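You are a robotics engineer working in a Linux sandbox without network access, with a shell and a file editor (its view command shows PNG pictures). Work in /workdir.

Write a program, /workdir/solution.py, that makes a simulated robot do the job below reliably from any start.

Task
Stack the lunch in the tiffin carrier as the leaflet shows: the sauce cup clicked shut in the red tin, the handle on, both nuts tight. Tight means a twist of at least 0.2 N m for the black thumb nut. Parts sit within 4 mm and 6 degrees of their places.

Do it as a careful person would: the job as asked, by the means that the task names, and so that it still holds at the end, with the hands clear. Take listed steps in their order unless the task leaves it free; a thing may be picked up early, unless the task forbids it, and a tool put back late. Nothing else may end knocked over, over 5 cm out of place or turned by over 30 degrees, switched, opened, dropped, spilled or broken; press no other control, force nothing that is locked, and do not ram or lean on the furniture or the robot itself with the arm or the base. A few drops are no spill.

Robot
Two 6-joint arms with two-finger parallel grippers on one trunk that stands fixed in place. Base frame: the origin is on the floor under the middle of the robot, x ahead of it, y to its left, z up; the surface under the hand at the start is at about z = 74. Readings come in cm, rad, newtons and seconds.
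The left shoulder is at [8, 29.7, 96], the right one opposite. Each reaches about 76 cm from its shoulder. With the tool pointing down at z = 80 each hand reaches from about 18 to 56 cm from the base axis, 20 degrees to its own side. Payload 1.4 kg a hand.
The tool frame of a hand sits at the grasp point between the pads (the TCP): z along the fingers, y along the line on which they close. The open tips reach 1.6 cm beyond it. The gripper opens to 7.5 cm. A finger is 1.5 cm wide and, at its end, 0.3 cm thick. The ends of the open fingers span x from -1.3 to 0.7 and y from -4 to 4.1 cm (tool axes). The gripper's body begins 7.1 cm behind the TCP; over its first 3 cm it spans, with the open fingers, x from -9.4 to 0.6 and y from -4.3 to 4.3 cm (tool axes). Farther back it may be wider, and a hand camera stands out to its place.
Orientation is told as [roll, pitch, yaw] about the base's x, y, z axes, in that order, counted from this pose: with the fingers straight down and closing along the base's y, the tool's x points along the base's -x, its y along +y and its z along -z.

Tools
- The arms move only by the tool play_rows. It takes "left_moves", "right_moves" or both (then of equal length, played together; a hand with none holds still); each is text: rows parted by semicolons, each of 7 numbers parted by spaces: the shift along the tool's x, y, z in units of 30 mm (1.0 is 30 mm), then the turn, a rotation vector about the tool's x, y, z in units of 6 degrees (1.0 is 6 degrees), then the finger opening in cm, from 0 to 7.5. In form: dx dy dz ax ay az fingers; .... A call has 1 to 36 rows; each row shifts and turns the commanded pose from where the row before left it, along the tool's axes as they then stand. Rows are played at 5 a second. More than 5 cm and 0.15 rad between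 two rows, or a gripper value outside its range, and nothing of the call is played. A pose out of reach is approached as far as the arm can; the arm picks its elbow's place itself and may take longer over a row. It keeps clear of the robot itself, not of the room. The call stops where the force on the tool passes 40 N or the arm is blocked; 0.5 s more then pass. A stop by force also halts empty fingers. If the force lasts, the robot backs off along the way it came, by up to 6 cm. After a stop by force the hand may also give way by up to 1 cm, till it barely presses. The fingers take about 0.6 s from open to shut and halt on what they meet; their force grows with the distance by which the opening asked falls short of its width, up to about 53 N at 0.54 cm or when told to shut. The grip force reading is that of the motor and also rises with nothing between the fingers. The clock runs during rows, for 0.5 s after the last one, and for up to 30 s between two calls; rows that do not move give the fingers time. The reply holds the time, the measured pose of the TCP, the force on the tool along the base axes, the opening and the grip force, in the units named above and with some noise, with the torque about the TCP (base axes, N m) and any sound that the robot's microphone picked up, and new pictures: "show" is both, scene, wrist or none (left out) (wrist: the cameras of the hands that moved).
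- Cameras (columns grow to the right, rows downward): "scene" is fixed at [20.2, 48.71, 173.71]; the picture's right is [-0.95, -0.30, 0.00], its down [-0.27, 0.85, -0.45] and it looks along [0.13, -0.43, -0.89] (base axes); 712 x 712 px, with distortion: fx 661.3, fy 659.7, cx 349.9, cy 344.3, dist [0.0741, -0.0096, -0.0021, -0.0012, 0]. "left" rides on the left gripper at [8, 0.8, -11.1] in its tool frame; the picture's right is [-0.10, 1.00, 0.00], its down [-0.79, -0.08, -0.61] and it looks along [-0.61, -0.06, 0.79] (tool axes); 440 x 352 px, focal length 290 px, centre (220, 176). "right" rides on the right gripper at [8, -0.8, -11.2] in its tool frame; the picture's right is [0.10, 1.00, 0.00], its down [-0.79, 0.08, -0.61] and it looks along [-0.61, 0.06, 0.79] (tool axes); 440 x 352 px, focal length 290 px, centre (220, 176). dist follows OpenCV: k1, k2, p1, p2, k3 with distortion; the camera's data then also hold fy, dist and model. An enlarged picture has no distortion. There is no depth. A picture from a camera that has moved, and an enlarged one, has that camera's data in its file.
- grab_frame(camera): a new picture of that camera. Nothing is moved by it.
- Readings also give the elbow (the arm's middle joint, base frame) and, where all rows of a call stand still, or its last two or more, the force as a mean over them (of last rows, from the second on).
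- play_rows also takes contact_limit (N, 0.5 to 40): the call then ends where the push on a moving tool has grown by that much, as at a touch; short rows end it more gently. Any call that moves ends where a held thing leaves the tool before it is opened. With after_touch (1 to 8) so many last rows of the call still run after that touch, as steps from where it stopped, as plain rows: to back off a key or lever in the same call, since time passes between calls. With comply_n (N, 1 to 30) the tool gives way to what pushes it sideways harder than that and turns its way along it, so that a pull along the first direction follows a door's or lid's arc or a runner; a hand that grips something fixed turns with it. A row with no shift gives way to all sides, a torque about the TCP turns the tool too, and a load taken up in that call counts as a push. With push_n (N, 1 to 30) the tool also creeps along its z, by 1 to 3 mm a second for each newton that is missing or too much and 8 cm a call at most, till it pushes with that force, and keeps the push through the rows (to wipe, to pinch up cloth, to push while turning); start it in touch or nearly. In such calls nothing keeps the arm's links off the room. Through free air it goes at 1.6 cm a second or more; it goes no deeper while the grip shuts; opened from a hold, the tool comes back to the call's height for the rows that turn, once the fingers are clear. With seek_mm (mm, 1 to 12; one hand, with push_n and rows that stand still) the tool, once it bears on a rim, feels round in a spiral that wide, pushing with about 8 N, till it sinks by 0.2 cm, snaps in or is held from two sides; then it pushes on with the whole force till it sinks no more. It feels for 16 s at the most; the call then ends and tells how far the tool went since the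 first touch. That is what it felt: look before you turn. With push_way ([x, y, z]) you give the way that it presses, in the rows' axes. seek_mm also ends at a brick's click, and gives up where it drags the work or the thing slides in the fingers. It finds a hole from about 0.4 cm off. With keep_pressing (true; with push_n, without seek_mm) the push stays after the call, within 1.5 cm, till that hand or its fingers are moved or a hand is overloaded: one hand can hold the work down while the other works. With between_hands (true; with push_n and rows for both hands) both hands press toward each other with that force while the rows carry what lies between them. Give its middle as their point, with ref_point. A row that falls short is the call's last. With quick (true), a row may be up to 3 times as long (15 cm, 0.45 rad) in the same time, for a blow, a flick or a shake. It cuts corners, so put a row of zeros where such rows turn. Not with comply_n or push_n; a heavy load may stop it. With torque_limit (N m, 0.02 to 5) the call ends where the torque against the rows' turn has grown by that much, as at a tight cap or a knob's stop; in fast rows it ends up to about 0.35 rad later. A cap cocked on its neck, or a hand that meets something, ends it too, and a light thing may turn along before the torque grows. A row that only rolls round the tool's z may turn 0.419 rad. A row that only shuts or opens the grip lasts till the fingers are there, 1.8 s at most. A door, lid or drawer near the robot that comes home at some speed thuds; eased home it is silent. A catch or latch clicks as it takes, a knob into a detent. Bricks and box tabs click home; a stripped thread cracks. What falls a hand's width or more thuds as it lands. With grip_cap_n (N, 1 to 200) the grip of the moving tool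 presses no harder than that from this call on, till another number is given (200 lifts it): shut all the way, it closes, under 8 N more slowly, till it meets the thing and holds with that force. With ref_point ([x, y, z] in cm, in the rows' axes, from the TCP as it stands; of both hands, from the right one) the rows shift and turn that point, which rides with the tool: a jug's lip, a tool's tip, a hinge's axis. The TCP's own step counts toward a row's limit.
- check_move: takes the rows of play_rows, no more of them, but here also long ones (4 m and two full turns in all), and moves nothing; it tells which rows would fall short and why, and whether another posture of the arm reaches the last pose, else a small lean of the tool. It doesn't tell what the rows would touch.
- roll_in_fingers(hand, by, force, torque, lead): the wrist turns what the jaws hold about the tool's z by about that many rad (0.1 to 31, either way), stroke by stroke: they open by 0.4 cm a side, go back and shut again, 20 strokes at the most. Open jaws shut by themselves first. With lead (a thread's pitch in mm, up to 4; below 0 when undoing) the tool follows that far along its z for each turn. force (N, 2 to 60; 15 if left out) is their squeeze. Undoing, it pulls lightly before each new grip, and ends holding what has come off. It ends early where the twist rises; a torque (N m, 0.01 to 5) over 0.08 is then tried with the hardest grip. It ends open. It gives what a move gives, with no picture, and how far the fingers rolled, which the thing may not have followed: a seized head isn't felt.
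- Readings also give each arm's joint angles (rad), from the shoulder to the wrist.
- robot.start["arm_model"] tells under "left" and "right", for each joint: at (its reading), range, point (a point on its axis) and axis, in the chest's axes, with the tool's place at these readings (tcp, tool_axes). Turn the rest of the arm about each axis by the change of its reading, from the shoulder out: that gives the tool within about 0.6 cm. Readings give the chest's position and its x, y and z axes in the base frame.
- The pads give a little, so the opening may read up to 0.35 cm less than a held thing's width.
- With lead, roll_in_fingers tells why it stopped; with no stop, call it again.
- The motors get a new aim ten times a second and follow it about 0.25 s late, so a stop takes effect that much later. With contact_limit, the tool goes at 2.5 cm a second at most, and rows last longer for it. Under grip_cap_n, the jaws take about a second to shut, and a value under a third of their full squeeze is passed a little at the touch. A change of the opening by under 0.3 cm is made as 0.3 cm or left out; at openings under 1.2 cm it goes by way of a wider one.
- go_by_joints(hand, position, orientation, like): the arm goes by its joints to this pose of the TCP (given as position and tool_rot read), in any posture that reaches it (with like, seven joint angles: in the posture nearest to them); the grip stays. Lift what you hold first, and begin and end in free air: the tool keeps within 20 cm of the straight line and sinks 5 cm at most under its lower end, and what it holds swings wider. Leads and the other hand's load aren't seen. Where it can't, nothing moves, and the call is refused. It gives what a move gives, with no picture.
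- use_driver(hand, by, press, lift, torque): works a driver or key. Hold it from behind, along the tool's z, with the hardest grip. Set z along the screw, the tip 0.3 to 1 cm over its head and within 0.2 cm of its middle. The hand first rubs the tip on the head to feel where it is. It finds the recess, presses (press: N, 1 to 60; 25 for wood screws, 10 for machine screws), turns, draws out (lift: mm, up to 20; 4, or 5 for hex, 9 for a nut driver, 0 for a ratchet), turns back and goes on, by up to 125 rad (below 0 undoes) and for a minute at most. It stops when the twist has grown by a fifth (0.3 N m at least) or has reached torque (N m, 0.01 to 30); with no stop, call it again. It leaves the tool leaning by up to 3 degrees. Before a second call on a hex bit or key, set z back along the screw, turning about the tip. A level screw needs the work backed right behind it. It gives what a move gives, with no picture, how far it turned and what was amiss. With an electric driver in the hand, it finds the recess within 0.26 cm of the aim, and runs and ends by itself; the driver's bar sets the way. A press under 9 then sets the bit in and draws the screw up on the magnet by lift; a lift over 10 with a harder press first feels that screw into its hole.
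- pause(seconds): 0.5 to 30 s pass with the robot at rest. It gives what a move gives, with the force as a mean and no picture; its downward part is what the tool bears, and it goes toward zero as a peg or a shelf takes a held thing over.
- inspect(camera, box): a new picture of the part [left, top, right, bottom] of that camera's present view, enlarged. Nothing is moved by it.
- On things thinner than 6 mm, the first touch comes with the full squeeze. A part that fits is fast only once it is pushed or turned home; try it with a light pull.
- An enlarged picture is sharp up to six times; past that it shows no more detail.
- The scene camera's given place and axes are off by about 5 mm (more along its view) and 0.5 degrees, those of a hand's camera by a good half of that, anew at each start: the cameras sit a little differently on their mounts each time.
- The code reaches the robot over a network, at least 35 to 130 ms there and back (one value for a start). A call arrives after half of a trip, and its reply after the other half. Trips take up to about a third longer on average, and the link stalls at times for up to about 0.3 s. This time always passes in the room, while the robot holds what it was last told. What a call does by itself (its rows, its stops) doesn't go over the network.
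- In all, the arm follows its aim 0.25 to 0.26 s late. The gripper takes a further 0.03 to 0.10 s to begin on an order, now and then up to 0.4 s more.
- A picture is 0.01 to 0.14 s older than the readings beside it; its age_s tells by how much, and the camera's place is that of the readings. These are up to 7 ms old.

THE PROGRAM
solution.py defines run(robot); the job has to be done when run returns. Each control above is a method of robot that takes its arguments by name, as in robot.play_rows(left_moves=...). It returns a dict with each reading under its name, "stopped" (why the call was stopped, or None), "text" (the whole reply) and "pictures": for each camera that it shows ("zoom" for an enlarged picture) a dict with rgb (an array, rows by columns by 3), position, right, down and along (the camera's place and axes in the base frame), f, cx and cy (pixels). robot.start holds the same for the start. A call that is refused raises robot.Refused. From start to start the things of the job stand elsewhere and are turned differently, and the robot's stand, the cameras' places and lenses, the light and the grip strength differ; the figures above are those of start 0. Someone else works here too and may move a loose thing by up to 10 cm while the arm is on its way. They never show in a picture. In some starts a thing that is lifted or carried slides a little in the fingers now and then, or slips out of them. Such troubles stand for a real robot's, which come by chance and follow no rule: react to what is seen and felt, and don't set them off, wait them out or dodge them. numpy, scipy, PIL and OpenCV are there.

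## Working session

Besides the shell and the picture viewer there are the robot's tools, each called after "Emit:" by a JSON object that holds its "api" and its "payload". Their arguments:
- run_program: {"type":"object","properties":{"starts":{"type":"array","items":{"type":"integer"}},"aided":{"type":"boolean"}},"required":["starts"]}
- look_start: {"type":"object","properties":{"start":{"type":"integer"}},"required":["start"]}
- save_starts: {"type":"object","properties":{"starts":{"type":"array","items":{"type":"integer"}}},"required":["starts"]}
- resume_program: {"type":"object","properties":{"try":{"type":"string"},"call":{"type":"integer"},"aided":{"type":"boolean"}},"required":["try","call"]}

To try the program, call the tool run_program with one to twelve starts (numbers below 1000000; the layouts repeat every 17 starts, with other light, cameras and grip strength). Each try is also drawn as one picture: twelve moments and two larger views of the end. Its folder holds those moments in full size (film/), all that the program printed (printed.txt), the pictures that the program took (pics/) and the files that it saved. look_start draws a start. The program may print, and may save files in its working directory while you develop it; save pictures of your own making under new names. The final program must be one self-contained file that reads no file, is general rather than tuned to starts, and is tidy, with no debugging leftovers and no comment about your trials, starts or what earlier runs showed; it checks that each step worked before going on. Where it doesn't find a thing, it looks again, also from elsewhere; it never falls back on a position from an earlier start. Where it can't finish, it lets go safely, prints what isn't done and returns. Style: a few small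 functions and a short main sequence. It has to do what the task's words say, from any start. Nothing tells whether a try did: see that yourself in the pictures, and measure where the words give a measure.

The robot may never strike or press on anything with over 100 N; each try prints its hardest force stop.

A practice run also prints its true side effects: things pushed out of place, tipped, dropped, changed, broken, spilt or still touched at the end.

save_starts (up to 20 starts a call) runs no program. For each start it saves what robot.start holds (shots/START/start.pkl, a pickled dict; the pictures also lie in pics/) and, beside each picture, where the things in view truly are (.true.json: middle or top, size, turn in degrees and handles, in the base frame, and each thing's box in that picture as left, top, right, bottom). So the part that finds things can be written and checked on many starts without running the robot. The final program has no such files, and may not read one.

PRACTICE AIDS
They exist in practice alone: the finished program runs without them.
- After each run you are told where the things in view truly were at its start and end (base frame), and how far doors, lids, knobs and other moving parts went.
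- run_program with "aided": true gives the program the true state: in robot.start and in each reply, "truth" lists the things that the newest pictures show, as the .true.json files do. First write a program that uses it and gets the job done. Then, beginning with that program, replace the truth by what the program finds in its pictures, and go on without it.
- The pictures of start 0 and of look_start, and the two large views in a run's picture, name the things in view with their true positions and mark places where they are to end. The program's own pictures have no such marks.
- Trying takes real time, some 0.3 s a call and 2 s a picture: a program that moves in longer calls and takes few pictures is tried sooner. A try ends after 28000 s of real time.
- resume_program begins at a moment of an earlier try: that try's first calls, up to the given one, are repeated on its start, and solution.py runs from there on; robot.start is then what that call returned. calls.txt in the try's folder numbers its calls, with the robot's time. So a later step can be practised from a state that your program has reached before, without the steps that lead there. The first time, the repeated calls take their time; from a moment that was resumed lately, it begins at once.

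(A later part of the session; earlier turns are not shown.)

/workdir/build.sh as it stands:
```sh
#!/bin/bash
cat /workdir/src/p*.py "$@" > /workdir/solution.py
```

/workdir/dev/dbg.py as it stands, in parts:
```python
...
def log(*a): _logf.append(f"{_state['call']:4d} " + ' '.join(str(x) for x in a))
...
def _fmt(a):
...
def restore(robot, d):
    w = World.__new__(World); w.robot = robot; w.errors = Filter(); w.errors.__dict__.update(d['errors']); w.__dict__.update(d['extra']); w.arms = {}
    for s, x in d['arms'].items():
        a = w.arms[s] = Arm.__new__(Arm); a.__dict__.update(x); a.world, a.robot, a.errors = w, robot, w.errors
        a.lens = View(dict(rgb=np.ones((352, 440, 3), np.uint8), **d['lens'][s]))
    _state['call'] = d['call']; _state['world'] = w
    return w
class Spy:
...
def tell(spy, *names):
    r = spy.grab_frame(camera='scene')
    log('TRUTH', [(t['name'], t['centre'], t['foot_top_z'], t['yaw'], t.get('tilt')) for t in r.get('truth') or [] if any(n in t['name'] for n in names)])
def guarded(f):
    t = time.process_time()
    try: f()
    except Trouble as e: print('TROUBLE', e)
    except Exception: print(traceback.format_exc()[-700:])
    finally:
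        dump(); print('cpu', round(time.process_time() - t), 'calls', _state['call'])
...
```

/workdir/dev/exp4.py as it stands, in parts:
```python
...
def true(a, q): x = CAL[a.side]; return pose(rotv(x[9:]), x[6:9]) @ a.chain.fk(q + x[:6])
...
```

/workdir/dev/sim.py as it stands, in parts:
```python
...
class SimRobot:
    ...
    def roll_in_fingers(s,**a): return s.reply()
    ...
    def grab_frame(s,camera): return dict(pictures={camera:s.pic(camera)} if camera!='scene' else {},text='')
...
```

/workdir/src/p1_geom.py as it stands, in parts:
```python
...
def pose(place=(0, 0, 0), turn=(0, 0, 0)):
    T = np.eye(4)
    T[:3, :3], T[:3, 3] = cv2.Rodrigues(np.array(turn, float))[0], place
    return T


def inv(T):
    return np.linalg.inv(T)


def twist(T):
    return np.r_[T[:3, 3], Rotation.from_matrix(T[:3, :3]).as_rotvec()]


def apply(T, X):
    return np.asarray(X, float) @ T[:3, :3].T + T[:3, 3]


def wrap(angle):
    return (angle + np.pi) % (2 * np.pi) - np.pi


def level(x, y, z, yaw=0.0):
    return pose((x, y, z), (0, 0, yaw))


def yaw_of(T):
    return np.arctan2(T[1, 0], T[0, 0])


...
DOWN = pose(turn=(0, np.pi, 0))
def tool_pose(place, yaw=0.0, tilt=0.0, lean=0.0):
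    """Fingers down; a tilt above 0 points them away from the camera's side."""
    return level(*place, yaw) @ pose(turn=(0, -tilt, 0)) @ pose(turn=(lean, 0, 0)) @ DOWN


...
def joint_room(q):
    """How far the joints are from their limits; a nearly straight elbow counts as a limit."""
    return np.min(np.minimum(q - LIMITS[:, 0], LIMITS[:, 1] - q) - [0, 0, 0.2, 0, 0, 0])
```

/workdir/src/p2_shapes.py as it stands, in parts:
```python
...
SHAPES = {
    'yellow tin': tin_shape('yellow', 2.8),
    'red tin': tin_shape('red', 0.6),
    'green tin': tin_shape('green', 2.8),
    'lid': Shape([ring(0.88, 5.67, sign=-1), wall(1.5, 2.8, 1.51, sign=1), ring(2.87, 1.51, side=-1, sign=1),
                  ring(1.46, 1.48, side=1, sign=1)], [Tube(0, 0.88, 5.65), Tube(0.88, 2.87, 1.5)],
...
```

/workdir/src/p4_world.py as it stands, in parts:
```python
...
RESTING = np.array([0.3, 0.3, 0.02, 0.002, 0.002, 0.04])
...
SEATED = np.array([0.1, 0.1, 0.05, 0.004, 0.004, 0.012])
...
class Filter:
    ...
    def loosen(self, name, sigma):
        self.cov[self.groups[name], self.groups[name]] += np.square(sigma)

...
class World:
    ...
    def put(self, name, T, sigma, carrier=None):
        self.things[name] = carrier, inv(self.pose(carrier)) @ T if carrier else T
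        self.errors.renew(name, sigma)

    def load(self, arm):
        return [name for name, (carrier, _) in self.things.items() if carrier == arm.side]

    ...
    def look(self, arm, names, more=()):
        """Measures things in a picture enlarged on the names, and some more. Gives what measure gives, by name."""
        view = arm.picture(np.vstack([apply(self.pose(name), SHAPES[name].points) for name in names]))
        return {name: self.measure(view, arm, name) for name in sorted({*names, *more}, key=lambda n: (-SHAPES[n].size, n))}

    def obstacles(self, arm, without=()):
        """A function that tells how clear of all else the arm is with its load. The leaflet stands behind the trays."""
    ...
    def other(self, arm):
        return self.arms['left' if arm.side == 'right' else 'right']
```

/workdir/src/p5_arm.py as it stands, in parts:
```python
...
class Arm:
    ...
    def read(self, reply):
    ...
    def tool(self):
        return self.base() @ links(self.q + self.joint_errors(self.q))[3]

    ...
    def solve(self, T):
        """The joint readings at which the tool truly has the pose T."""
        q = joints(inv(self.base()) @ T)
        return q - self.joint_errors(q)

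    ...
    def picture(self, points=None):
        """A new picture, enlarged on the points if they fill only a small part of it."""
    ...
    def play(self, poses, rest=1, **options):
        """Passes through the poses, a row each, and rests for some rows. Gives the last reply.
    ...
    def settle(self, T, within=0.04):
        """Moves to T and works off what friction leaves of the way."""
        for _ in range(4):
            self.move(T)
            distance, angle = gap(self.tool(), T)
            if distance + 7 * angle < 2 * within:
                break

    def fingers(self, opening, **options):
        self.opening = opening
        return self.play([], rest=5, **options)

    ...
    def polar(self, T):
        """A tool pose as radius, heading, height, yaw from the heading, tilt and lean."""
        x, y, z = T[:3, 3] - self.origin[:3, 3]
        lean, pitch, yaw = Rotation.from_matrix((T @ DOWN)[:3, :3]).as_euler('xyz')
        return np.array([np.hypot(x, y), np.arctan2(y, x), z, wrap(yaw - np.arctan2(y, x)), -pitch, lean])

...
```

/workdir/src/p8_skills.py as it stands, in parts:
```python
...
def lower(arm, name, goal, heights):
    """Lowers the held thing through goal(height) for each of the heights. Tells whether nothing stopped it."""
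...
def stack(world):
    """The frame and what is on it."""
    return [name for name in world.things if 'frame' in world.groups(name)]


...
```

View /workdir/start0/pics/000_scene.png

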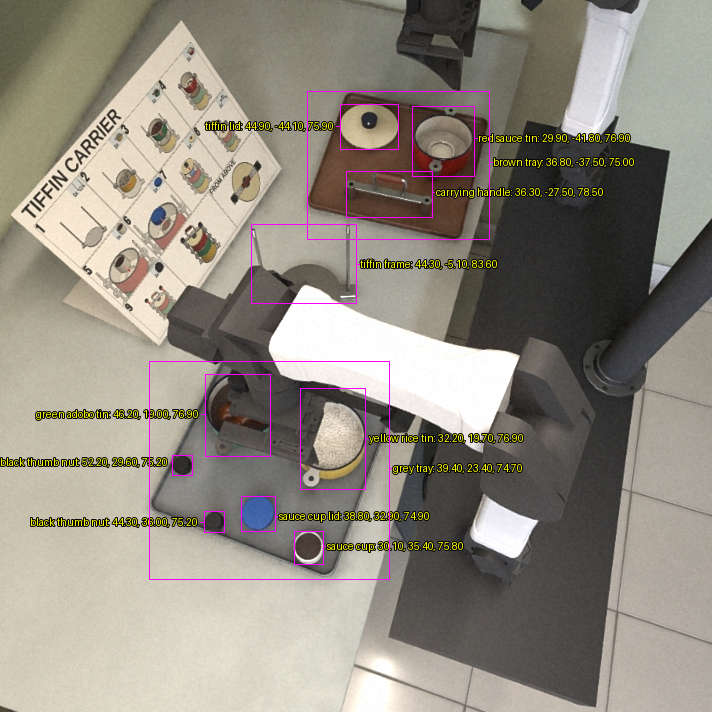

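```bash
cd /workdir; cp -r src src_v1; ls runs/013_start54; tail -40 runs/013_start54/log.txt
```

```text
calls.txt
cp_cap.pkl
cp_cup.pkl
cp_green.pkl
cp_handle.pkl
cp_lid.pkl
cp_nuts.pkl
cp_over_right.pkl
cp_red.pkl
cp_yellow.pkl
film
film.png
fits.pkl
log.txt
pics
printed.txt
solution.py
 575 > line_up right first nut 1.400
 576    move r by [ 0.08 -0.04 -0.5 ] err [-0.03 -0.02 -0.04] [-0. -0. -0.] F [1.0, 1.1, 1.7] w 2.39
 577     see l#192 handle True hits 0.94 share 0.93 x [-0.03  0.03 -0.02] [-0. -0. -0.]
 577     see l#192 lid True hits 0.92 share 0.69 x [-0.03 -0.11 -0.07] [-0.   0.1  0. ]
 577     see l#192 first nut True hits 1.00 share 0.51 x [ 0.26 -0.14  0.05] [0.3 0.5 0. ]
 577     see l#192 second rod True hits 1.00 share 0.60 x [-13.83  10.02  -6.4 ] [-0.  0. -0.]
 578     see r#193 handle True hits 0.89 share 0.43 x [ 0.06  0.03 -0.2 ] [-0.1 -0.2  0.1]
 578     see r#193 lid True hits 0.92 share 0.39 x [-0.03 -0.13  0.03] [-0.1 -0.1 -0. ]
 578     see r#193 first nut True hits 0.89 share 0.54 x [-0.09 -0.01  0.01] [-0.4 -0.1 -0. ]
 578   observe right first nut -> (True,True)
 578   doubt 0.070
 578   miss first nut [ 26.42 -13.43  94.66]/135 -> (0.135,0.080)
 579    move r by [ 0.04 -0.14  0.07] err [-0.02  0.09 -0.03] [ 0.1  0.1 -0.1] F [0.3, 1.3, -0.8] w 2.39
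 580    move r by [ 0.02 -0.09  0.03] err [-0.01 -0.08  0.04] [-0.3  0.   0.2] F [-0.1, 0.2, -1.7] w 2.39
 581    move r by [ 0.01  0.08 -0.04] err [ 0.06 -0.02  0.06] [-0.1 -0.1  0.1] F [0.7, 1.0, -0.6] w 2.39
 582    move r by [-0.06  0.02 -0.06] err [-0.03 -0.    0.01] [ 0.4 -0.1 -0.1] F [3.2, 2.7, 1.8] w 2.39
 583     see l#194 handle True hits 0.94 share 0.93 x [-0.03  0.02 -0.02] [-0. -0. -0.]
 583     see l#194 lid True hits 0.93 share 0.69 x [-0.02 -0.05 -0.05] [-0.  0.  0.]
 583     see l#194 first nut True hits 1.00 share 0.55 x [ 0.25 -0.08  0.1 ] [0.2 0.  0. ]
 583     see l#194 second rod True hits 1.00 share 0.60 x [-13.7    9.95  -6.35] [-0.  0. -0.]
 584     see r#195 handle True hits 0.86 share 0.43 x [ 0.06 -0.07 -0.05] [-0.  -0.   0.2]
 584     see r#195 lid True hits 0.90 share 0.39 x [-0.02 -0.02  0.1 ] [-0.1 -0.1 -0. ]
 584     see r#195 first nut True hits 0.90 share 0.54 x [-0.05 -0.    0.06] [-0.1 -0.1  0. ]
 584   observe right first nut -> (True,True)
 584   doubt 0.062
 584   miss first nut [ 26.43 -13.43  94.65]/135 -> (0.017,0.004)
 584 > line_up right first nut 0.400
 585    move r by [ 0.02  0.02 -1.  ] err [0.02 0.03 0.01] [-0.3  0.1  0. ] F [-0.4, -0.5, 0.1] w 2.39
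 586    move r by [-0.02 -0.03 -0.01] err [-0.03  0.01  0.01] [ 0.3 -0.1 -0. ] F [2.4, 2.5, 1.1] w 2.39
 587     see l#196 handle True hits 0.93 share 0.92 x [-0.02  0.02 -0.02] [-0. -0. -0.]
 587     see l#196 lid True hits 0.91 share 0.66 x [-0.02 -0.04 -0.04] [-0.   0.1  0. ]
 587     see l#196 first nut True hits 1.00 share 0.54 x [ 0.33 -0.11  0.19] [ 0.1 -0.1 -0. ]
 587     see l#196 second rod True hits 1.00 share 0.60 x [-13.93  10.13  -6.46] [-0.  0. -0.]
 588     see r#197 handle True hits 0.73 share 0.44 x [ 0.01  0.02 -0.01] [-0.1 -0.  -0. ]
 588     see r#197 lid True hits 0.85 share 0.37 x [-0.02 -0.    0.07] [-0.  -0.1  0. ]
 588     see r#197 first nut True hits 0.79 share 0.53 x [-0.03  0.03 -0.  ] [ 0.1  0.  -0. ]
 588   observe right first nut -> (True,True)
 588   doubt 0.057
 588   miss first nut [ 26.42 -13.43  93.65]/135 -> (0.016,0.019)
 588 CHECKPOINT over_right
```

```bash
cd /workdir; cat dev/exp7.py | cut -c1-250; echo; cat dev/exp8.py | cut -c1-250; tail -3 runs/013_start54/calls.txt | cut -c1-200; cat dev/sub.py; python3 -c "
import json;d=json.load(open('shots/0/pics/000_scene.true.json'));print(json.dumps(d)[:2500])"
```

```text
def run(robot):
    spy=Spy(robot); w=World(spy); t=time.process_time()
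    try:
        survey(w)
        m=(w.pose('grey tray')[:2,3]+w.pose('brown tray')[:2,3])/2+[-5,0]; F=level(*m,74,25*DEG); arm=w.arms['right']
        park(w.arms['left']); c,G,turn=best_carry(strain(arm,['frame']),'frame',w.pose('frame'),F,7.5); log('FRAME',c)
        take(arm,'frame',G); a=arm.tool(); b=F@turn@G
        arm.move(raised(a,1.2),.5); tell(spy,'frame'); arm.move(raised(b,1.2),1.0); tell(spy,'frame'); arm.move(b,.4); let_go(arm,'frame',F@turn,rise=7.5); tell(spy,'frame')
        watch(arm,['frame']); log(w.look(arm,'frame'))
        for n,seat in list(SEATS.items())[:5]:
            goal=w.pose(seat.base)@pose(seat.place)
            plans=[(best_carry(strain(a),n,w.pose(n),goal,seat.stations[0]),a) for a in w.arms.values()]
            (c,G,turn),arm=min(plans,key=lambda p:p[0][0]); log('PART',n,arm.side,c,'call',spy.n)
            take(arm,n,G); log('  width',arm.width); T=bring(arm,n,turn); tell(spy,'tin','frame','cup')
            let_go(arm,n,T,'frame',seat.stations[0]+1); log(w.look(w.other(arm),n,seat.base)); tell(spy,'tin','frame','cup')
    except Trouble as e: print(e)
    finally:
        dump(); print('cpu',round(time.process_time()-t),'pics',_state['n'])

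import pickle
def run(robot):
    w=World(robot); out=[]; rng=np.random.default_rng(1)
    for a in w.arms.values(): park(a)
    for side,P in (('right',(30,0.3,5,0.2,0.1,0)),('left',(44,-0.1,3,0.5,0.45,0))):
        a=w.arms[side]; a.travel(a.from_polar(*P)); q0=a.q.copy(); c=a.q.copy(); rec=[(c.copy(),a.q.copy(),a.q.copy(),a.force)]
        for i in range(70):
            s=rng.choice([0.1,0.25,0.6,1.5])*DEG; n=c+rng.normal(size=6)*s-0.2*(c-q0)
            st=twist(inv(links(c)[3])@links(n)[3]); c=n
            row=' '.join(f'{v:.5f}' for v in (*st[:3]/3,*st[3:]/(6*DEG),7.5))
            try: a.read(robot.play_rows(**{side+'_moves':row+';0 0 0 0 0 0 7.5'}))
            except robot.Refused as e: print(e); break
            q1=a.q.copy()
            if i%5==0: a.read(robot.pause(seconds=3))
            rec.append((c.copy(),q1,a.q.copy(),a.force))
        out.append(rec); park(a)
    pickle.dump(out,open('fr.pkl','wb'))
586 1069.1 s play_rows
587 1069.2 s inspect
588 1069.6 s inspect
def sub(f,a,b,n=1):
    f='/workdir/src/'+[x for x in __import__('os').listdir('/workdir/src') if x.startswith(f)][0]
    s=open(f).read(); assert a in s,(f,a); open(f,'w').write(s.replace(a,b,n))
def between(f,a,b,new):
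    f='/workdir/src/'+[x for x in __import__('os').listdir('/workdir/src') if x.startswith(f)][0]
    s=open(f).read(); i=s.index(a); j=s.index(b,i+1) if b else len(s); open(f,'w').write(s[:i]+new+s[j:])
{"time_s": 0.0, "things": [{"name": "tiffin frame", "centre": [44.3, -5.1, 83.6], "size": [16.6, 11.6, 19.2], "yaw": -159.0, "tilt": 0, "foot_top_z": [74.0, 93.2], "box": [251, 224, 356, 303]}, {"name": "yellow rice tin", "centre": [32.2, 19.7, 76.9], "size": [16.3, 11.0, 5.0], "yaw": -93.0, "tilt": 0, "foot_top_z": [74.4, 79.4], "box": [300, 388, 365, 489]}, {"name": "green adobo tin", "centre": [46.2, 19.0, 76.9], "size": [16.3, 11.0, 5.0], "yaw": -93.0, "tilt": 0, "foot_top_z": [74.4, 79.4], "box": [205, 374, 270, 456]}, {"name": "red sauce tin", "centre": [29.9, -41.8, 76.9], "size": [16.3, 11.0, 5.0], "yaw": -88.0, "tilt": 0, "foot_top_z": [74.4, 79.4], "box": [412, 106, 474, 176]}, {"name": "sauce cup", "centre": [30.1, 35.4, 75.8], "size": [4.1, 4.1, 2.8], "yaw": 30.0, "tilt": 0, "foot_top_z": [74.4, 77.2], "box": [294, 531, 323, 564]}, {"name": "tiffin lid", "centre": [44.9, -44.1, 75.9], "size": [11.3, 11.3, 3.0], "yaw": -34.0, "tilt": 0, "foot_top_z": [74.4, 77.4], "box": [340, 104, 398, 149]}, {"name": "carrying handle", "centre": [36.3, -27.5, 78.5], "size": [16.0, 2.0, 8.2], "yaw": 2.0, "tilt": 0, "foot_top_z": [74.4, 82.6], "box": [346, 171, 432, 217]}, {"name": "sauce cup lid", "centre": [38.8, 32.9, 74.9], "size": [4.8, 4.8, 1.1], "yaw": 87.0, "tilt": 0, "foot_top_z": [74.4, 75.5], "box": [241, 496, 275, 531]}, {"name": "black thumb nut", "centre": [44.3, 36.0, 75.2], "size": [2.6, 2.6, 1.7], "yaw": 97.0, "tilt": 0, "foot_top_z": [74.4, 76.1], "box": [204, 511, 224, 532]}, {"name": "black thumb nut", "centre": [52.2, 29.6, 75.2], "size": [2.6, 2.6, 1.7],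 "yaw": -87.0, "tilt": 0, "foot_top_z": [74.4, 76.1], "box": [172, 455, 192, 475]}, {"name": "brown tray", "centre": [36.8, -37.5, 75.0], "size": [29.0, 29.0, 2.0], "yaw": -88.0, "tilt": 0, "foot_top_z": [74.0, 76.0], "box": [307, 91, 489, 239]}, {"name": "grey tray", "centre": [39.4, 23.4, 74.7], "size": [29.0, 29.0, 1.4], "yaw": -93.0, "tilt": 0, "foot_top_z": [74.0, 75.4], "box": [149, 361, 389, 579]}]}
```

```bash
cd /workdir; cat > dev/resume.sh <<'E'
#!/bin/bash
# resume.sh RUN TAG exp.py
python3 - "$1" "$2" <<'P' > /tmp/cp_embed.py
import sys,pickle,base64,zlib
b=open(f'/workdir/runs/{sys.argv[1]}/cp_{sys.argv[2]}.pkl','rb').read()
print('CP=pickle.loads(zlib.decompress(base64.b64decode(%r)))'%base64.b64encode(zlib.compress(b)).decode())
print('call',pickle.loads(b)['call'],file=sys.stderr)
P
cd /workdir; ./build.sh dev/dbg.py /tmp/cp_embed.py $3
E
chmod +x dev/resume.sh
cat > dev/exp10.py <<'E'
def run(robot):
    spy=Spy(robot); w=restore(spy,CP)
    def go():
        n='first nut'; arm=[a for a in w.arms.values() if w.load(a)][0]; arm.read(robot.start)
        log('q',arm.q,'polar',arm.polar(arm.tool()),'rod',_fmt(w.pose('first rod')),'frame',_fmt(w.pose('frame')),'tool',_fmt(arm.tool()),'read',_fmt(arm.reading),twist(inv(arm.reading)@arm.tool()))
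        tell(spy,'nut','frame')
        yaw=yaw_of(w.pose(n)); goal=lambda h: level(*w.pose('first rod')[:2,3],w.pose('first rod')[2,3]+h,yaw)
        for h in (0.1,-0.2,-0.5):
            lower(arm,n,goal,[h]); tell(spy,'nut'); w.look(w.other(arm),[n,'first rod'])
        arm.play([],rest=10,push_n=4); tell(spy,'nut'); log(_fmt(arm.tool()))
        for i in range(5):
            r=arm.read(spy.roll_in_fingers(hand=arm.side,by=6.3 if i==0 else 15,force=15,torque=0.35,lead=1.5)); tell(spy,'nut','frame'); log(_fmt(arm.tool()),arm.q)
            w.other(arm).picture(apply(w.pose('handle'),SHAPES['handle'].points))
    guarded(go)
E
dev/resume.sh 013_start54 over_right dev/exp10.py
```

```text
call 588
```

Emit:
{"api": "resume_program", "payload": {"try": "013_start54", "call": 588, "aided": true}}

```text
start 54: the program ran to its end; ended at 1367 s after 27 calls; force stops 0; side effects: tiffin nut0 is still touched; picture: runs/016_start54/film.png
truly, at the start (base frame, cm): tiffin frame middle [37.0, -18.9, 83.6], turned 68.0 degrees; yellow rice tin middle [30.4, 5.3, 76.9], turned -88.0 degrees; green adobo tin middle [44.4, 5.8, 76.9], turned -88.0 degrees; red sauce tin middle [31.8, -56.9, 76.9], turned -103.0 degrees; sauce cup middle [27.9, 18.8, 75.8], turned 92.0 degrees; tiffin lid middle [46.2, -57.6, 75.9], turned -171.0 degrees; carrying handle middle [41.7, -44.7, 78.5], turned -13.0 degrees; sauce cup lid middle [35.9, 19.0, 74.9], turned 92.0 degrees; black thumb nut middle [41.7, 19.3, 75.2], turned 92.0 degrees; black thumb nut middle [46.2, 18.1, 75.2], turned -47.0 degrees; grey tray middle [37.2, 9.6, 74.7], turned -88.0 degrees; leaflet middle [70.7, -21.0, 87.3], turned -92.0 degrees; brown tray middle [39.5, -54.5, 75.0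], turned -103.0 degrees
truly, at the end (base frame, cm): tiffin frame middle [36.1, -14.7, 83.6], turned 179.0 degrees; yellow rice tin middle [36.2, -14.7, 77.1], turned 179.0 degrees; green adobo tin middle [36.2, -14.8, 81.7], turned 179.0 degrees; red sauce tin middle [36.2, -14.7, 86.3], turned -1.0 degrees; sauce cup middle [36.2, -14.7, 85.9], turned 16.0 degrees; tiffin lid middle [36.1, -14.7, 89.7], turned -111.0 degrees; carrying handle middle [36.1, -14.8, 92.5], turned -1.0 degrees; sauce cup lid middle [36.2, -14.7, 87.1], turned 17.0 degrees; black thumb nut middle [29.1, -14.5, 93.1], turned 86.0 degrees; black thumb nut middle [46.2, 18.1, 75.2], turned -47.0 degrees; grey tray middle [37.2, 9.6, 74.7], turned -88.0 degrees; leaflet middle [70.7, -21.0, 87.3], turned -92.0 degrees
cpu 1 calls 615
```

```bash
cd /workdir; cut -c1-900 runs/016_start54/log.txt
```

```text
 588 q [ 0.8   0.    1.91  1.25 -0.05 -1.29] polar [26.24  0.68 -0.24  1.41  0.01 -0.01] rod [ 26.42 -13.43  93.25]/165 frame [ 33.12 -15.25  74.02]/165 tool [ 26.33 -13.42  95.75]/-60 read [ 26.12 -13.97  95.57]/-60 [-0.38 -0.45 -0.18  0.04  0.04 -0.  ]
 589 TRUTH [('tiffin frame', [32.9, -15.4, 83.6], [74.0, 93.2], 164.0, 0), ('black thumb nut', [26.2, -13.6, 94.5], [93.6, 95.3], -132.0, 1), ('black thumb nut', [46.2, 18.1, 75.2], [74.4, 76.1], -47.0, 0)]
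 590    move r by [ 0.02  0.03 -0.31] err [ 0.08 -0.03  0.02] [-0.1 -0.   0.2] F [-0.3, -0.1, 1.1] w 2.39
 590   lower right first nut (0.100) -> True
 591 TRUTH [('black thumb nut', [26.2, -13.6, 94.2], [93.4, 95.1], -132.0, 0), ('black thumb nut', [46.2, 18.1, 75.2], [74.4, 76.1], -47.0, 0)]
 592     see l#1 first nut True hits 0.92 share 0.54 x [ 0.31 -0.11  0.18] [ 0.   0.2 -0. ]
 593    move r by [-0.09  0.04 -0.33] err [-0.1   0.14 -0.06] [ 0.   0.2 -0.4] F [2.2, 0.8, 1.2] w 2.39
 593   lower right first nut (-0.200) -> True
 594 TRUTH [('black thumb nut', [26.1, -13.5, 93.8], [93.0, 94.7], -132.0, 1), ('black thumb nut', [46.2, 18.1, 75.2], [74.4, 76.1], -47.0, 0)]
 595     see l#2 first nut True hits 0.97 share 0.50 x [ 0.18 -0.11  0.14] [-0.  -0.  -0.1]
 596    move r by [ 0.05 -0.12 -0.26] err [ 0.02 -0.02  0.05] [ 0.2 -0.   0.1] F [1.3, 3.8, 1.3] w 2.39
 596   lower right first nut (-0.500) -> True
 597 TRUTH [('black thumb nut', [26.1, -13.5, 93.6], [92.7, 94.5], -132.0, 1), ('black thumb nut', [46.2, 18.1, 75.2], [74.4, 76.1], -47.0, 0)]
 598     see l#3 first nut True hits 0.97 share 0.57 x [ 0.4  -0.11  0.16] [0.1 0.1 0.1]
 599   TEXT {'push_n': 4} clock: 1076.1 | left_position: [17.63, 4.65, 108.01] | left_tool_rot: [-0.007, -0.798, -1.096] | left_wrist_force: [0.1, 0.9, -0.6] | left_mean force: [0.09, 0.44, -0.19] | left_torque: [-0.05, -0.01, -0.05] | left_grip_width: 7.49 | left_finger_force: 0.1 | left_joint angles: [1.154, -0.471, 0.0, 1.941, 0.874, 1.604, 0.04] | left_elbow: [2.0, 39.09, 119.49] | right_position: [26.0, -13.94, 94.37] | right_tool_rot: [0.03, -0.049, 2.091] | right_wrist_force: [0.9, 2.2, 6.0] | right_mean force: [0.86, 2.56, 4.7] | right_torque: [-0.3, 0.21, -0.03] | right_grip_width: 2.39 | right_finger_force: 51.7 | right_joint angles: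 [0.805, 0.005, 0.0, 1.958, 1.194, 1.515, -1.288] | right_elbow: [7.49, -28.48, 122.4] | right joints allow a turn about the tool's z of: [3.665, -0.698] | chest position: [-0.03, 0.02, 95.99] | chest axes: [[1.0, 0.0, 0.0001], [0.0, 1.0, -0.0001], 
 600 TRUTH [('black thumb nut', [26.0, -13.5, 93.3], [92.5, 94.2], -130.0, 0), ('black thumb nut', [46.2, 18.1, 75.2], [74.4, 76.1], -47.0, 0)]
 600 [ 26.2  -13.37  94.55]/-60
 601   TEXT {'hand': 'right', 'by': 6.3, 'force': 15, 'torque': 0.35, 'lead': 1.5} clock: 1123.0 | left_position: [17.64, 4.68, 107.99] | left_tool_rot: [-0.007, -0.796, -1.094] | left_wrist_force: [0.0, 0.2, 0.2] | left_mean force: [0.26, 0.1, -0.22] | left_torque: [-0.03, -0.01, -0.03] | left_grip_width: 7.49 | left_finger_force: 0.0 | left_joint angles: [1.154, -0.471, 0.0, 1.941, 0.876, 1.606, 0.042] | left_elbow: [2.0, 39.09, 119.49] | right_position: [24.84, -13.6, 94.62] | right_tool_rot: [-0.049, 0.052, -1.18] | right_wrist_force: [0.8, 0.1, 1.3] | right_mean force: [0.59, 0.34, 1.39] | right_torque: [-0.05, -0.08, 0.02] | right_grip_width: 7.45 | right_finger_force: 0.0 | right_joint angles: [0.503, -0.075, 0.0, 2.042, 1.215, 1.515, 1.681] | right_elbow: [6.0, -30.01, 122.3] | chest position: [-0.02, 0.01, 95.99] | chest axes: [[1.0, 0.0, 0.0], [0.0, 1.0, 0.0], [0.0, 0.0, 1.0]] 
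 602 TRUTH [('tiffin frame', [33.2, -14.9, 83.6], [74.0, 93.2], 169.0, 0), ('black thumb nut', [26.3, -13.6, 93.2], [92.4, 94.1], -130.0, 0), ('black thumb nut', [46.2, 18.1, 75.2], [74.4, 76.1], -47.0, 0)]
 602 [ 25.11 -13.3   94.53]/113 [ 0.5  -0.07  2.04  1.22 -0.06  1.68]
 604   TEXT {'hand': 'right', 'by': 15, 'force': 15, 'torque': 0.35, 'lead': 1.5} clock: 1192.4 | left_position: [17.64, 4.69, 108.0] | left_tool_rot: [-0.007, -0.796, -1.092] | left_wrist_force: [-0.6, -1.0, -0.3] | left_mean force: [0.11, 0.16, 0.0] | left_torque: [-0.02, 0.0, -0.03] | left_grip_width: 7.49 | left_finger_force: 0.0 | left_joint angles: [1.154, -0.471, 0.0, 1.941, 0.878, 1.607, 0.044] | left_elbow: [2.0, 39.09, 119.49] | right_position: [26.8, -13.51, 94.19] | right_tool_rot: [-0.037, 0.036, -1.27] | right_wrist_force: [3.2, -0.5, 1.1] | right_mean force: [3.03, 0.84, 0.52] | right_torque: [-0.03, -0.05, 0.03] | right_grip_width: 3.88 | right_finger_force: 0.1 | right_joint angles: [0.48, -0.033, 0.0, 2.018, 1.187, 1.529, 1.749] | right_elbow: [6.99, -29.49, 122.4] | chest position: [-0.02, 0.01, 95.99] | chest axes: [[1.0, 0.0, 0.0], [0.0, 1.0, 0.0], [0.0, 0.0, 1.0]] |
 605 TRUTH [('tiffin frame', [34.1, -14.2, 83.6], [74.0, 93.2], 179.0, 0), ('black thumb nut', [27.1, -14.1, 93.2], [92.3, 94.0], -15.0, 0), ('black thumb nut', [46.2, 18.1, 75.2], [74.4, 76.1], -47.0, 0)]
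 605 [ 27.07 -13.21  94.13]/107 [ 0.48 -0.03  2.02  1.19 -0.04  1.75]
 607   !! roll_in_fingers the arm has no room for the strokes []
 607   TEXT {'hand': 'right', 'by': 15, 'force': 15, 'torque': 0.35, 'lead': 1.5} clock: 1220.4 | left_position: [17.64, 4.7, 108.0] | left_tool_rot: [-0.007, -0.794, -1.093] | left_wrist_force: [-0.5, 0.6, -0.7] | left_torque: [0.01, -0.02, -0.06] | left_grip_width: 7.49 | left_finger_force: 0.0 | left_joint angles: [1.154, -0.471, 0.0, 1.941, 0.878, 1.607, 0.044] | left_elbow: [2.0, 39.09, 119.49] | right_position: [26.86, -13.59, 94.07] | right_tool_rot: [-0.056, 0.031, -1.351] | right_wrist_force: [3.4, 0.7, -0.4] | right_torque: [-0.06, -0.02, 0.07] | right_grip_width: 2.47 | right_finger_force: 12.6 | right_joint angles: [0.476, -0.028, 0.0, 2.018, 1.199, 1.525, 1.826] | right_elbow: [7.11, -29.38, 122.4] | chest position: [-0.02, 0.01, 95.99] | chest axes: [[1.0, 0.0, 0.0], [0.0, 1.0, 0.0], [0.0, 0.0, 1.0]] | fingers rolled: 0.052 | strokes: 3 | stopped: the arm has no room for th
 608 TRUTH [('tiffin frame', [34.0, -14.2, 83.6], [74.0, 93.2], 178.0, 0), ('black thumb nut', [27.0, -13.9, 93.2], [92.3, 94.0], -16.0, 0), ('black thumb nut', [46.2, 18.1, 75.2], [74.4, 76.1], -47.0, 0)]
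 608 [ 27.13 -13.29  94.01]/103 [ 0.48 -0.03  2.02  1.2  -0.04  1.83]
 610   TEXT {'hand': 'right', 'by': 15, 'force': 15, 'torque': 0.35, 'lead': 1.5} clock: 1316.5 | left_position: [17.65, 4.72, 107.99] | left_tool_rot: [-0.007, -0.794, -1.091] | left_wrist_force: [1.0, -0.6, -0.1] | left_mean force: [0.04, -0.04, 0.0] | left_torque: [-0.02, 0.02, -0.02] | left_grip_width: 7.49 | left_finger_force: 0.1 | left_joint angles: [1.154, -0.471, 0.0, 1.941, 0.878, 1.609, 0.045] | left_elbow: [2.0, 39.09, 119.49] | right_position: [26.94, -13.86, 94.46] | right_tool_rot: [-0.045, 0.066, -0.958] | right_wrist_force: [0.4, 0.7, 0.2] | right_mean force: [0.52, 1.46, 0.25] | right_torque: [0.0, -0.03, 0.04] | right_grip_width: 7.49 | right_finger_force: 0.0 | right_joint angles: [0.456, 0.04, 0.0, 1.939, 1.216, 1.513, 1.41] | right_elbow: [8.72, -28.72, 122.4] | chest position: [-0.02, 0.01, 95.99] | chest axes: [[1.0, 0.0, 0.0], [0.0, 1.0, 0.0], [0.0, 0.0, 1.0]] | 
 611 TRUTH [('tiffin frame', [34.9, -15.2, 83.6], [74.0, 93.2], 170.0, 0), ('black thumb nut', [28.0, -14.0, 93.1], [92.3, 94.0], -158.0, 0), ('black thumb nut', [46.2, 18.1, 75.2], [74.4, 76.1], -47.0, 0)]
 611 [ 27.19 -13.56  94.32]/125 [ 0.45  0.04  1.94  1.22 -0.06  1.41]
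 613   !! roll_in_fingers the arm has no room for the strokes []
 613   TEXT {'hand': 'right', 'by': 15, 'force': 15, 'torque': 0.35, 'lead': 1.5} clock: 1366.8 | left_position: [17.65, 4.73, 107.98] | left_tool_rot: [-0.007, -0.794, -1.091] | left_wrist_force: [0.4, -0.1, 0.6] | left_torque: [0.0, -0.01, -0.02] | left_grip_width: 7.49 | left_finger_force: 0.0 | left_joint angles: [1.155, -0.471, 0.0, 1.941, 0.878, 1.609, 0.045] | left_elbow: [2.0, 39.09, 119.49] | right_position: [28.8, -14.16, 94.08] | right_tool_rot: [-0.026, 0.042, -1.227] | right_wrist_force: [2.9, 4.1, -0.5] | right_torque: [0.03, -0.16, 0.12] | right_grip_width: 2.43 | right_finger_force: 11.3 | right_joint angles: [0.422, 0.026, 0.0, 1.963, 1.175, 1.527, 1.648] | right_elbow: [8.39, -28.9, 122.41] | chest position: [-0.02, 0.01, 95.99] | chest axes: [[1.0, 0.0, 0.0], [0.0, 1.0, 0.0], [0.0, 0.0, 1.0]] | fingers rolled: 2.426 | strokes: 5 | stopped: the arm has no room for the s
 614 TRUTH [('tiffin frame', [36.1, -14.7, 83.6], [74.0, 93.2], 179.0, 0), ('black thumb nut', [29.1, -14.5, 93.1], [92.2, 93.9], 86.0, 0), ('black thumb nut', [46.2, 18.1, 75.2], [74.4, 76.1], -47.0, 0)]
 614 [ 29.06 -13.88  94.01]/110 [ 0.42  0.03  1.96  1.17 -0.04  1.65]
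```

View /workdir/runs/016_start54/film.png

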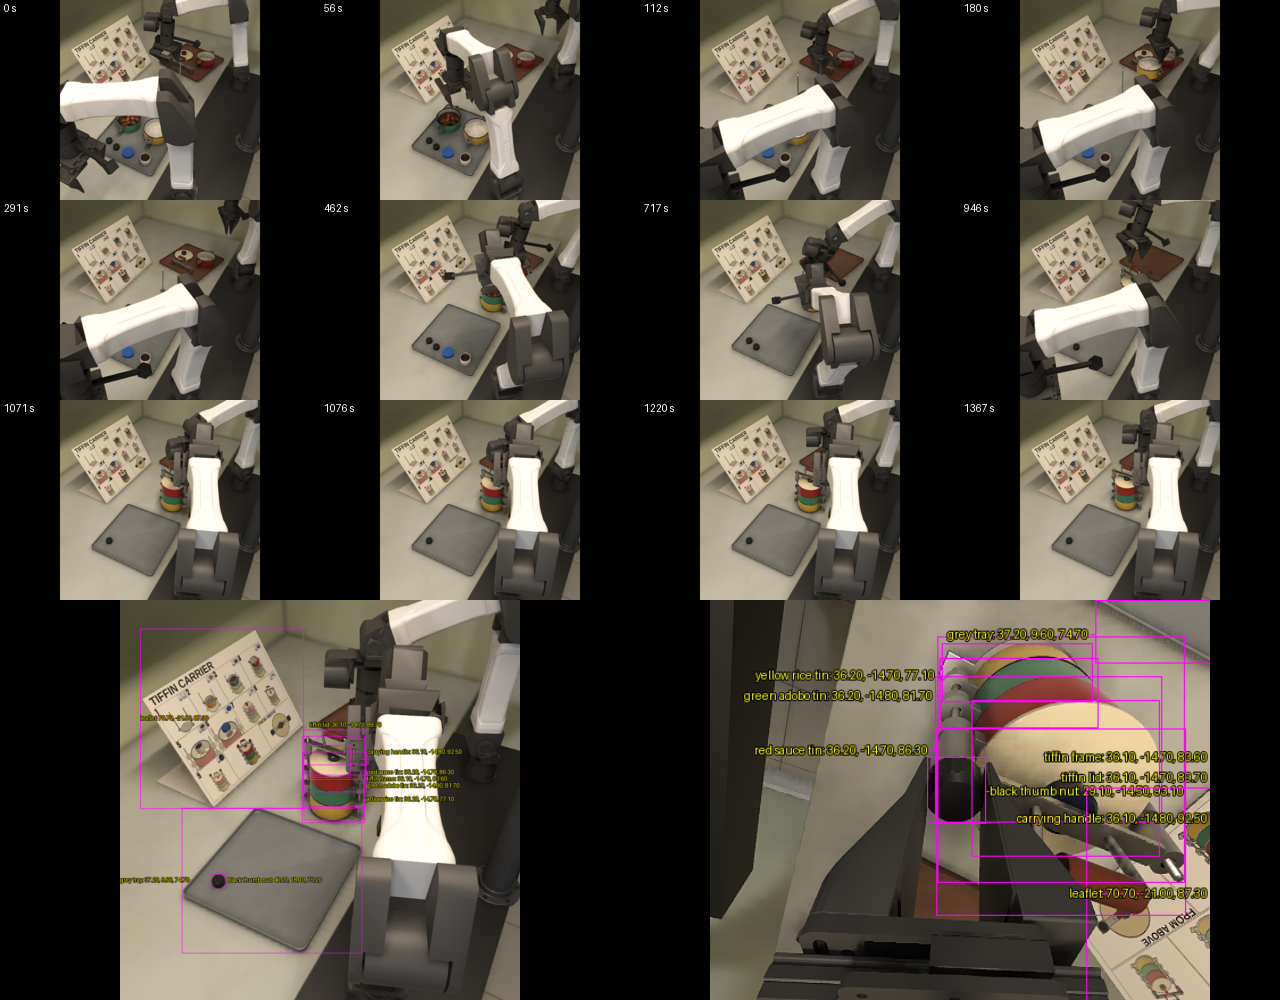

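```bash
cd /workdir; cat > dev/exp10.py <<'E'
def run(robot):
    spy=Spy(robot); w=restore(spy,CP)
    def T(*n):
        r=spy.grab_frame(camera='scene'); log('   TRUTH',[(t['centre'][:2],t['foot_top_z'][0],t['yaw']) for t in r['truth'] if any(x in t['name'] for x in n) and t['centre'][2]>80])
    def go():
        n='first nut'; arm=[a for a in w.arms.values() if w.load(a)][0]; arm.read(robot.start); S=arm.side
        yaw=yaw_of(w.pose(n)); goal=lambda h: level(*w.pose('first rod')[:2,3],w.pose('first rod')[2,3]+h,yaw)
        lower(arm,n,goal,[0,-0.4,-0.8]); T('nut')
        arm.fingers(3.7); w.put(n,goal(-.7),SEATED,'frame'); T('nut'); w.look(w.other(arm),[n,'handle'],stack(w))
        at=lambda yaw,dz=0: tool_pose(w.pose(n)[:3,3]+(0,0,2.2+dz),yaw)
        cl=w.obstacles(arm,[n]); h=arm.polar(at(0))[1]; yaws=h+np.radians(np.arange(180,-180,-5))
        ok=lambda y:(lambda q:joint_room(q)>0.08 and cl(q,3.7)>0.4)(arm.solve(at(y,-.5)))
        log(''.join('#' if ok(y) else '.' for y in yaws))
        run_=max((list(g) for k,g in itertools.groupby(yaws,ok) if k),key=len); log(np.degrees([run_[0],run_[-1]]), np.degrees(yaw_of(arm.tool()@DOWN)))
        def arc(a,b,step): return np.linspace(a,b,int(abs(b-a)/step)+2)[1:]
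        now=lambda: h+wrap(yaw_of(arm.tool()@DOWN)-h)
        for k in range(14):
            arm.play([at(y) for y in arc(now(),run_[0],0.14)])
            w.errors.loosen('frame',RESTING/4); w.errors.loosen(n,np.array([.01,.01,.1,0,0,0]))
            w.look(arm,[n,'handle'],stack(w)); w.look(w.other(arm),[n,'handle'],stack(w)); log('nut',(inv(w.pose('frame'))@w.pose(n))[:3,3])
            arm.settle(at(run_[0]),0.06); r=arm.fingers(0,grip_cap_n=25); log('  shut',arm.width,r[S+'_wrist_force'],r[S+'_torque'])
            a0=now(); r=arm.play([at(y,-0.03*(a0-y)) for y in arc(a0,run_[-1],0.1)],torque_limit=0.3)
            log('STROKE',k,round(a0-now(),2),r['stopped'],r[S+'_wrist_force'],r[S+'_torque'],arm.width); T('nut','frame')
            if r['stopped']:
                for j in range(12):
                    r=arm.play([at(now()-0.04)],rest=3); log('  more',round(a0-now(),3),r[S+'_wrist_force'],r[S+'_torque'],arm.width); T('nut','frame')
                arm.fingers(3.7); T('nut','frame'); break
            arm.fingers(3.7)
    guarded(go)
E
sed -i "s/ or 'push_n' in a or 'torque_limit' in a: log('  TEXT'.*/ and False: pass/" dev/dbg.py; grep -n "roll_in" dev/dbg.py; dev/resume.sh 013_start54 over_right dev/exp10.py
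```

```text
85:            if k in ('roll_in_fingers',) and False: passcall 588
```

Emit:
{"api": "resume_program", "payload": {"try": "013_start54", "call": 588, "aided": true}}

```text
start 54: the program ran to its end; ended at 1089 s after 17 calls; force stops 0; side effects: none; picture: runs/017_start54/film.png
truly, at the start (base frame, cm): tiffin frame middle [37.0, -18.9, 83.6], turned 68.0 degrees; yellow rice tin middle [30.4, 5.3, 76.9], turned -88.0 degrees; green adobo tin middle [44.4, 5.8, 76.9], turned -88.0 degrees; red sauce tin middle [31.8, -56.9, 76.9], turned -103.0 degrees; sauce cup middle [27.9, 18.8, 75.8], turned 92.0 degrees; tiffin lid middle [46.2, -57.6, 75.9], turned -171.0 degrees; carrying handle middle [41.7, -44.7, 78.5], turned -13.0 degrees; sauce cup lid middle [35.9, 19.0, 74.9], turned 92.0 degrees; black thumb nut middle [41.7, 19.3, 75.2], turned 92.0 degrees; black thumb nut middle [46.2, 18.1, 75.2], turned -47.0 degrees; grey tray middle [37.2, 9.6, 74.7], turned -88.0 degrees; leaflet middle [70.7, -21.0, 87.3], turned -92.0 degrees; brown tray middle [39.5, -54.5, 75.0], turned -103.0 degrees
truly, at the end (base frame, cm): tiffin frame middle [32.8, -15.4, 83.6], turned 165.0 degrees; yellow rice tin middle [32.9, -15.4, 77.1], turned 165.0 degrees; green adobo tin middle [32.9, -15.5, 81.7], turned 165.0 degrees; red sauce tin middle [32.9, -15.4, 86.3], turned -15.0 degrees; tiffin lid middle [32.8, -15.4, 89.7], turned -127.0 degrees; carrying handle middle [32.7, -15.3, 92.5], turned -16.0 degrees; black thumb nut middle [26.1, -13.5, 93.3], turned 119.0 degrees; black thumb nut middle [46.2, 18.1, 75.2], turned -47.0 degrees; grey tray middle [37.2, 9.6, 74.7], turned -88.0 degrees
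504, in go
    arm.play([at(y) for y in arc(now(),run_[0],0.14)])
    ~~~~~~~~^^^^^^^^^^^^^^^^^^^^^^^^^^^^^^^^^^^^^^^^^^
  File "solution.py", line 808, in play
    reply = self.read(self.robot.play_rows(**{self.side + '_moves': ';'.join(rows[i:i + 36])}, **options))
                      ~~~~~~~~~~~~~~~~~~~~^^^^^^^^^^^^^^^^^^^^^^^^^^^^^^^^^^^^^^^^^^^^^^^^^^^^^^^^^^^^^^^
  File "solution.py", line 1463, in g
    r = f(**a); _state['call'] += 1
           ~~~~~~~~~~~~^^
Refused: row 1 steps farther than a row can; nothing moved

cpu 2 calls 604
```

```bash
cd /workdir; grep -v " see " runs/017_start54/log.txt | cut -c1-250
```

```text
 589    move r by [ 0.03  0.05 -0.41] err [0.07 0.02 0.04] [-0.  -0.   0.1] F [0.2, -0.1, 2.1] w 2.39
 590    move r by [-0.07 -0.02 -0.44] err [-0.07  0.08 -0.03] [ 0.   0.1 -0.2] F [0.7, 0.4, 2.2] w 2.39
 591    move r by [ 0.07 -0.08 -0.37] err [-0.04 -0.    0.02] [-0.2 -0.   0.1] F [-0.6, 1.0, 2.5] w 2.39
 591   lower right first nut (0,-0.400,-0.800) -> True
 592    TRUTH [([26.1, -13.5], 92.5, -131.0)]
 594    TRUTH [([26.1, -13.5], 92.5, -131.0)]
 595 ............#######################...........###...........#...........
 595 [159.23  49.23] 119.51084885061468
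 598 nut [ 7.08 -0.06 18.46]
 599    move r by [ 0.16 -0.   -0.  ] err [ 0.1  -0.05 -0.05] [-0.2 -0.1 -0.2] F [-3.5, -1.6, -2.7] w 3.69
 600    move r by [-0.1   0.05  0.05] err [-0.01  0.05  0.02] [-0. -0. -0.] F [1.9, 0.6, -1.1] w 3.69
 601   shut 2.39 [2.7, 0.9, 0.1] [-0.13, 0.19, 0.01]
 602 STROKE 0 1.9 None [-1.4, -1.8, -1.3] [0.1, 0.25, 0.07] 2.39
 603    TRUTH [([32.8, -15.4], 74.0, 165.0), ([26.1, -13.5], 92.5, 119.0)]
```

```bash
cd /workdir; sed -i 's/run_\[0\],0.14)/run_[0],0.11)/; s/range(14)/range(24)/' dev/exp10.py; dev/resume.sh 013_start54 over_right dev/exp10.py
```

```text
call 588
```

Emit:
{"api": "resume_program", "payload": {"try": "013_start54", "call": 588, "aided": true}}

```text
start 54: the program ran to its end; ended at 1435 s after 231 calls; force stops 0; side effects: tiffin nut0 is still touched; picture: runs/018_start54/film.png
truly, at the start (base frame, cm): tiffin frame middle [37.0, -18.9, 83.6], turned 68.0 degrees; yellow rice tin middle [30.4, 5.3, 76.9], turned -88.0 degrees; green adobo tin middle [44.4, 5.8, 76.9], turned -88.0 degrees; red sauce tin middle [31.8, -56.9, 76.9], turned -103.0 degrees; sauce cup middle [27.9, 18.8, 75.8], turned 92.0 degrees; tiffin lid middle [46.2, -57.6, 75.9], turned -171.0 degrees; carrying handle middle [41.7, -44.7, 78.5], turned -13.0 degrees; sauce cup lid middle [35.9, 19.0, 74.9], turned 92.0 degrees; black thumb nut middle [41.7, 19.3, 75.2], turned 92.0 degrees; black thumb nut middle [46.2, 18.1, 75.2], turned -47.0 degrees; grey tray middle [37.2, 9.6, 74.7], turned -88.0 degrees; leaflet middle [70.7, -21.0, 87.3], turned -92.0 degrees; brown tray middle [39.5, -54.5, 75.0], turned -103.0 degrees
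truly, at the end (base frame, cm): tiffin frame middle [32.4, -16.2, 83.6], turned 161.0 degrees; yellow rice tin middle [32.5, -16.3, 77.1], turned 161.0 degrees; green adobo tin middle [32.4, -16.3, 81.7], turned 161.0 degrees; red sauce tin middle [32.5, -16.3, 86.3], turned -19.0 degrees; tiffin lid middle [32.4, -16.3, 89.7], turned -130.0 degrees; carrying handle middle [32.3, -16.2, 92.5], turned -19.0 degrees; black thumb nut middle [25.8, -14.0, 92.7], turned -179.0 degrees; black thumb nut middle [46.2, 18.1, 75.2], turned -47.0 degrees; grey tray middle [37.2, 9.6, 74.7], turned -88.0 degrees
cpu 17 calls 819
```

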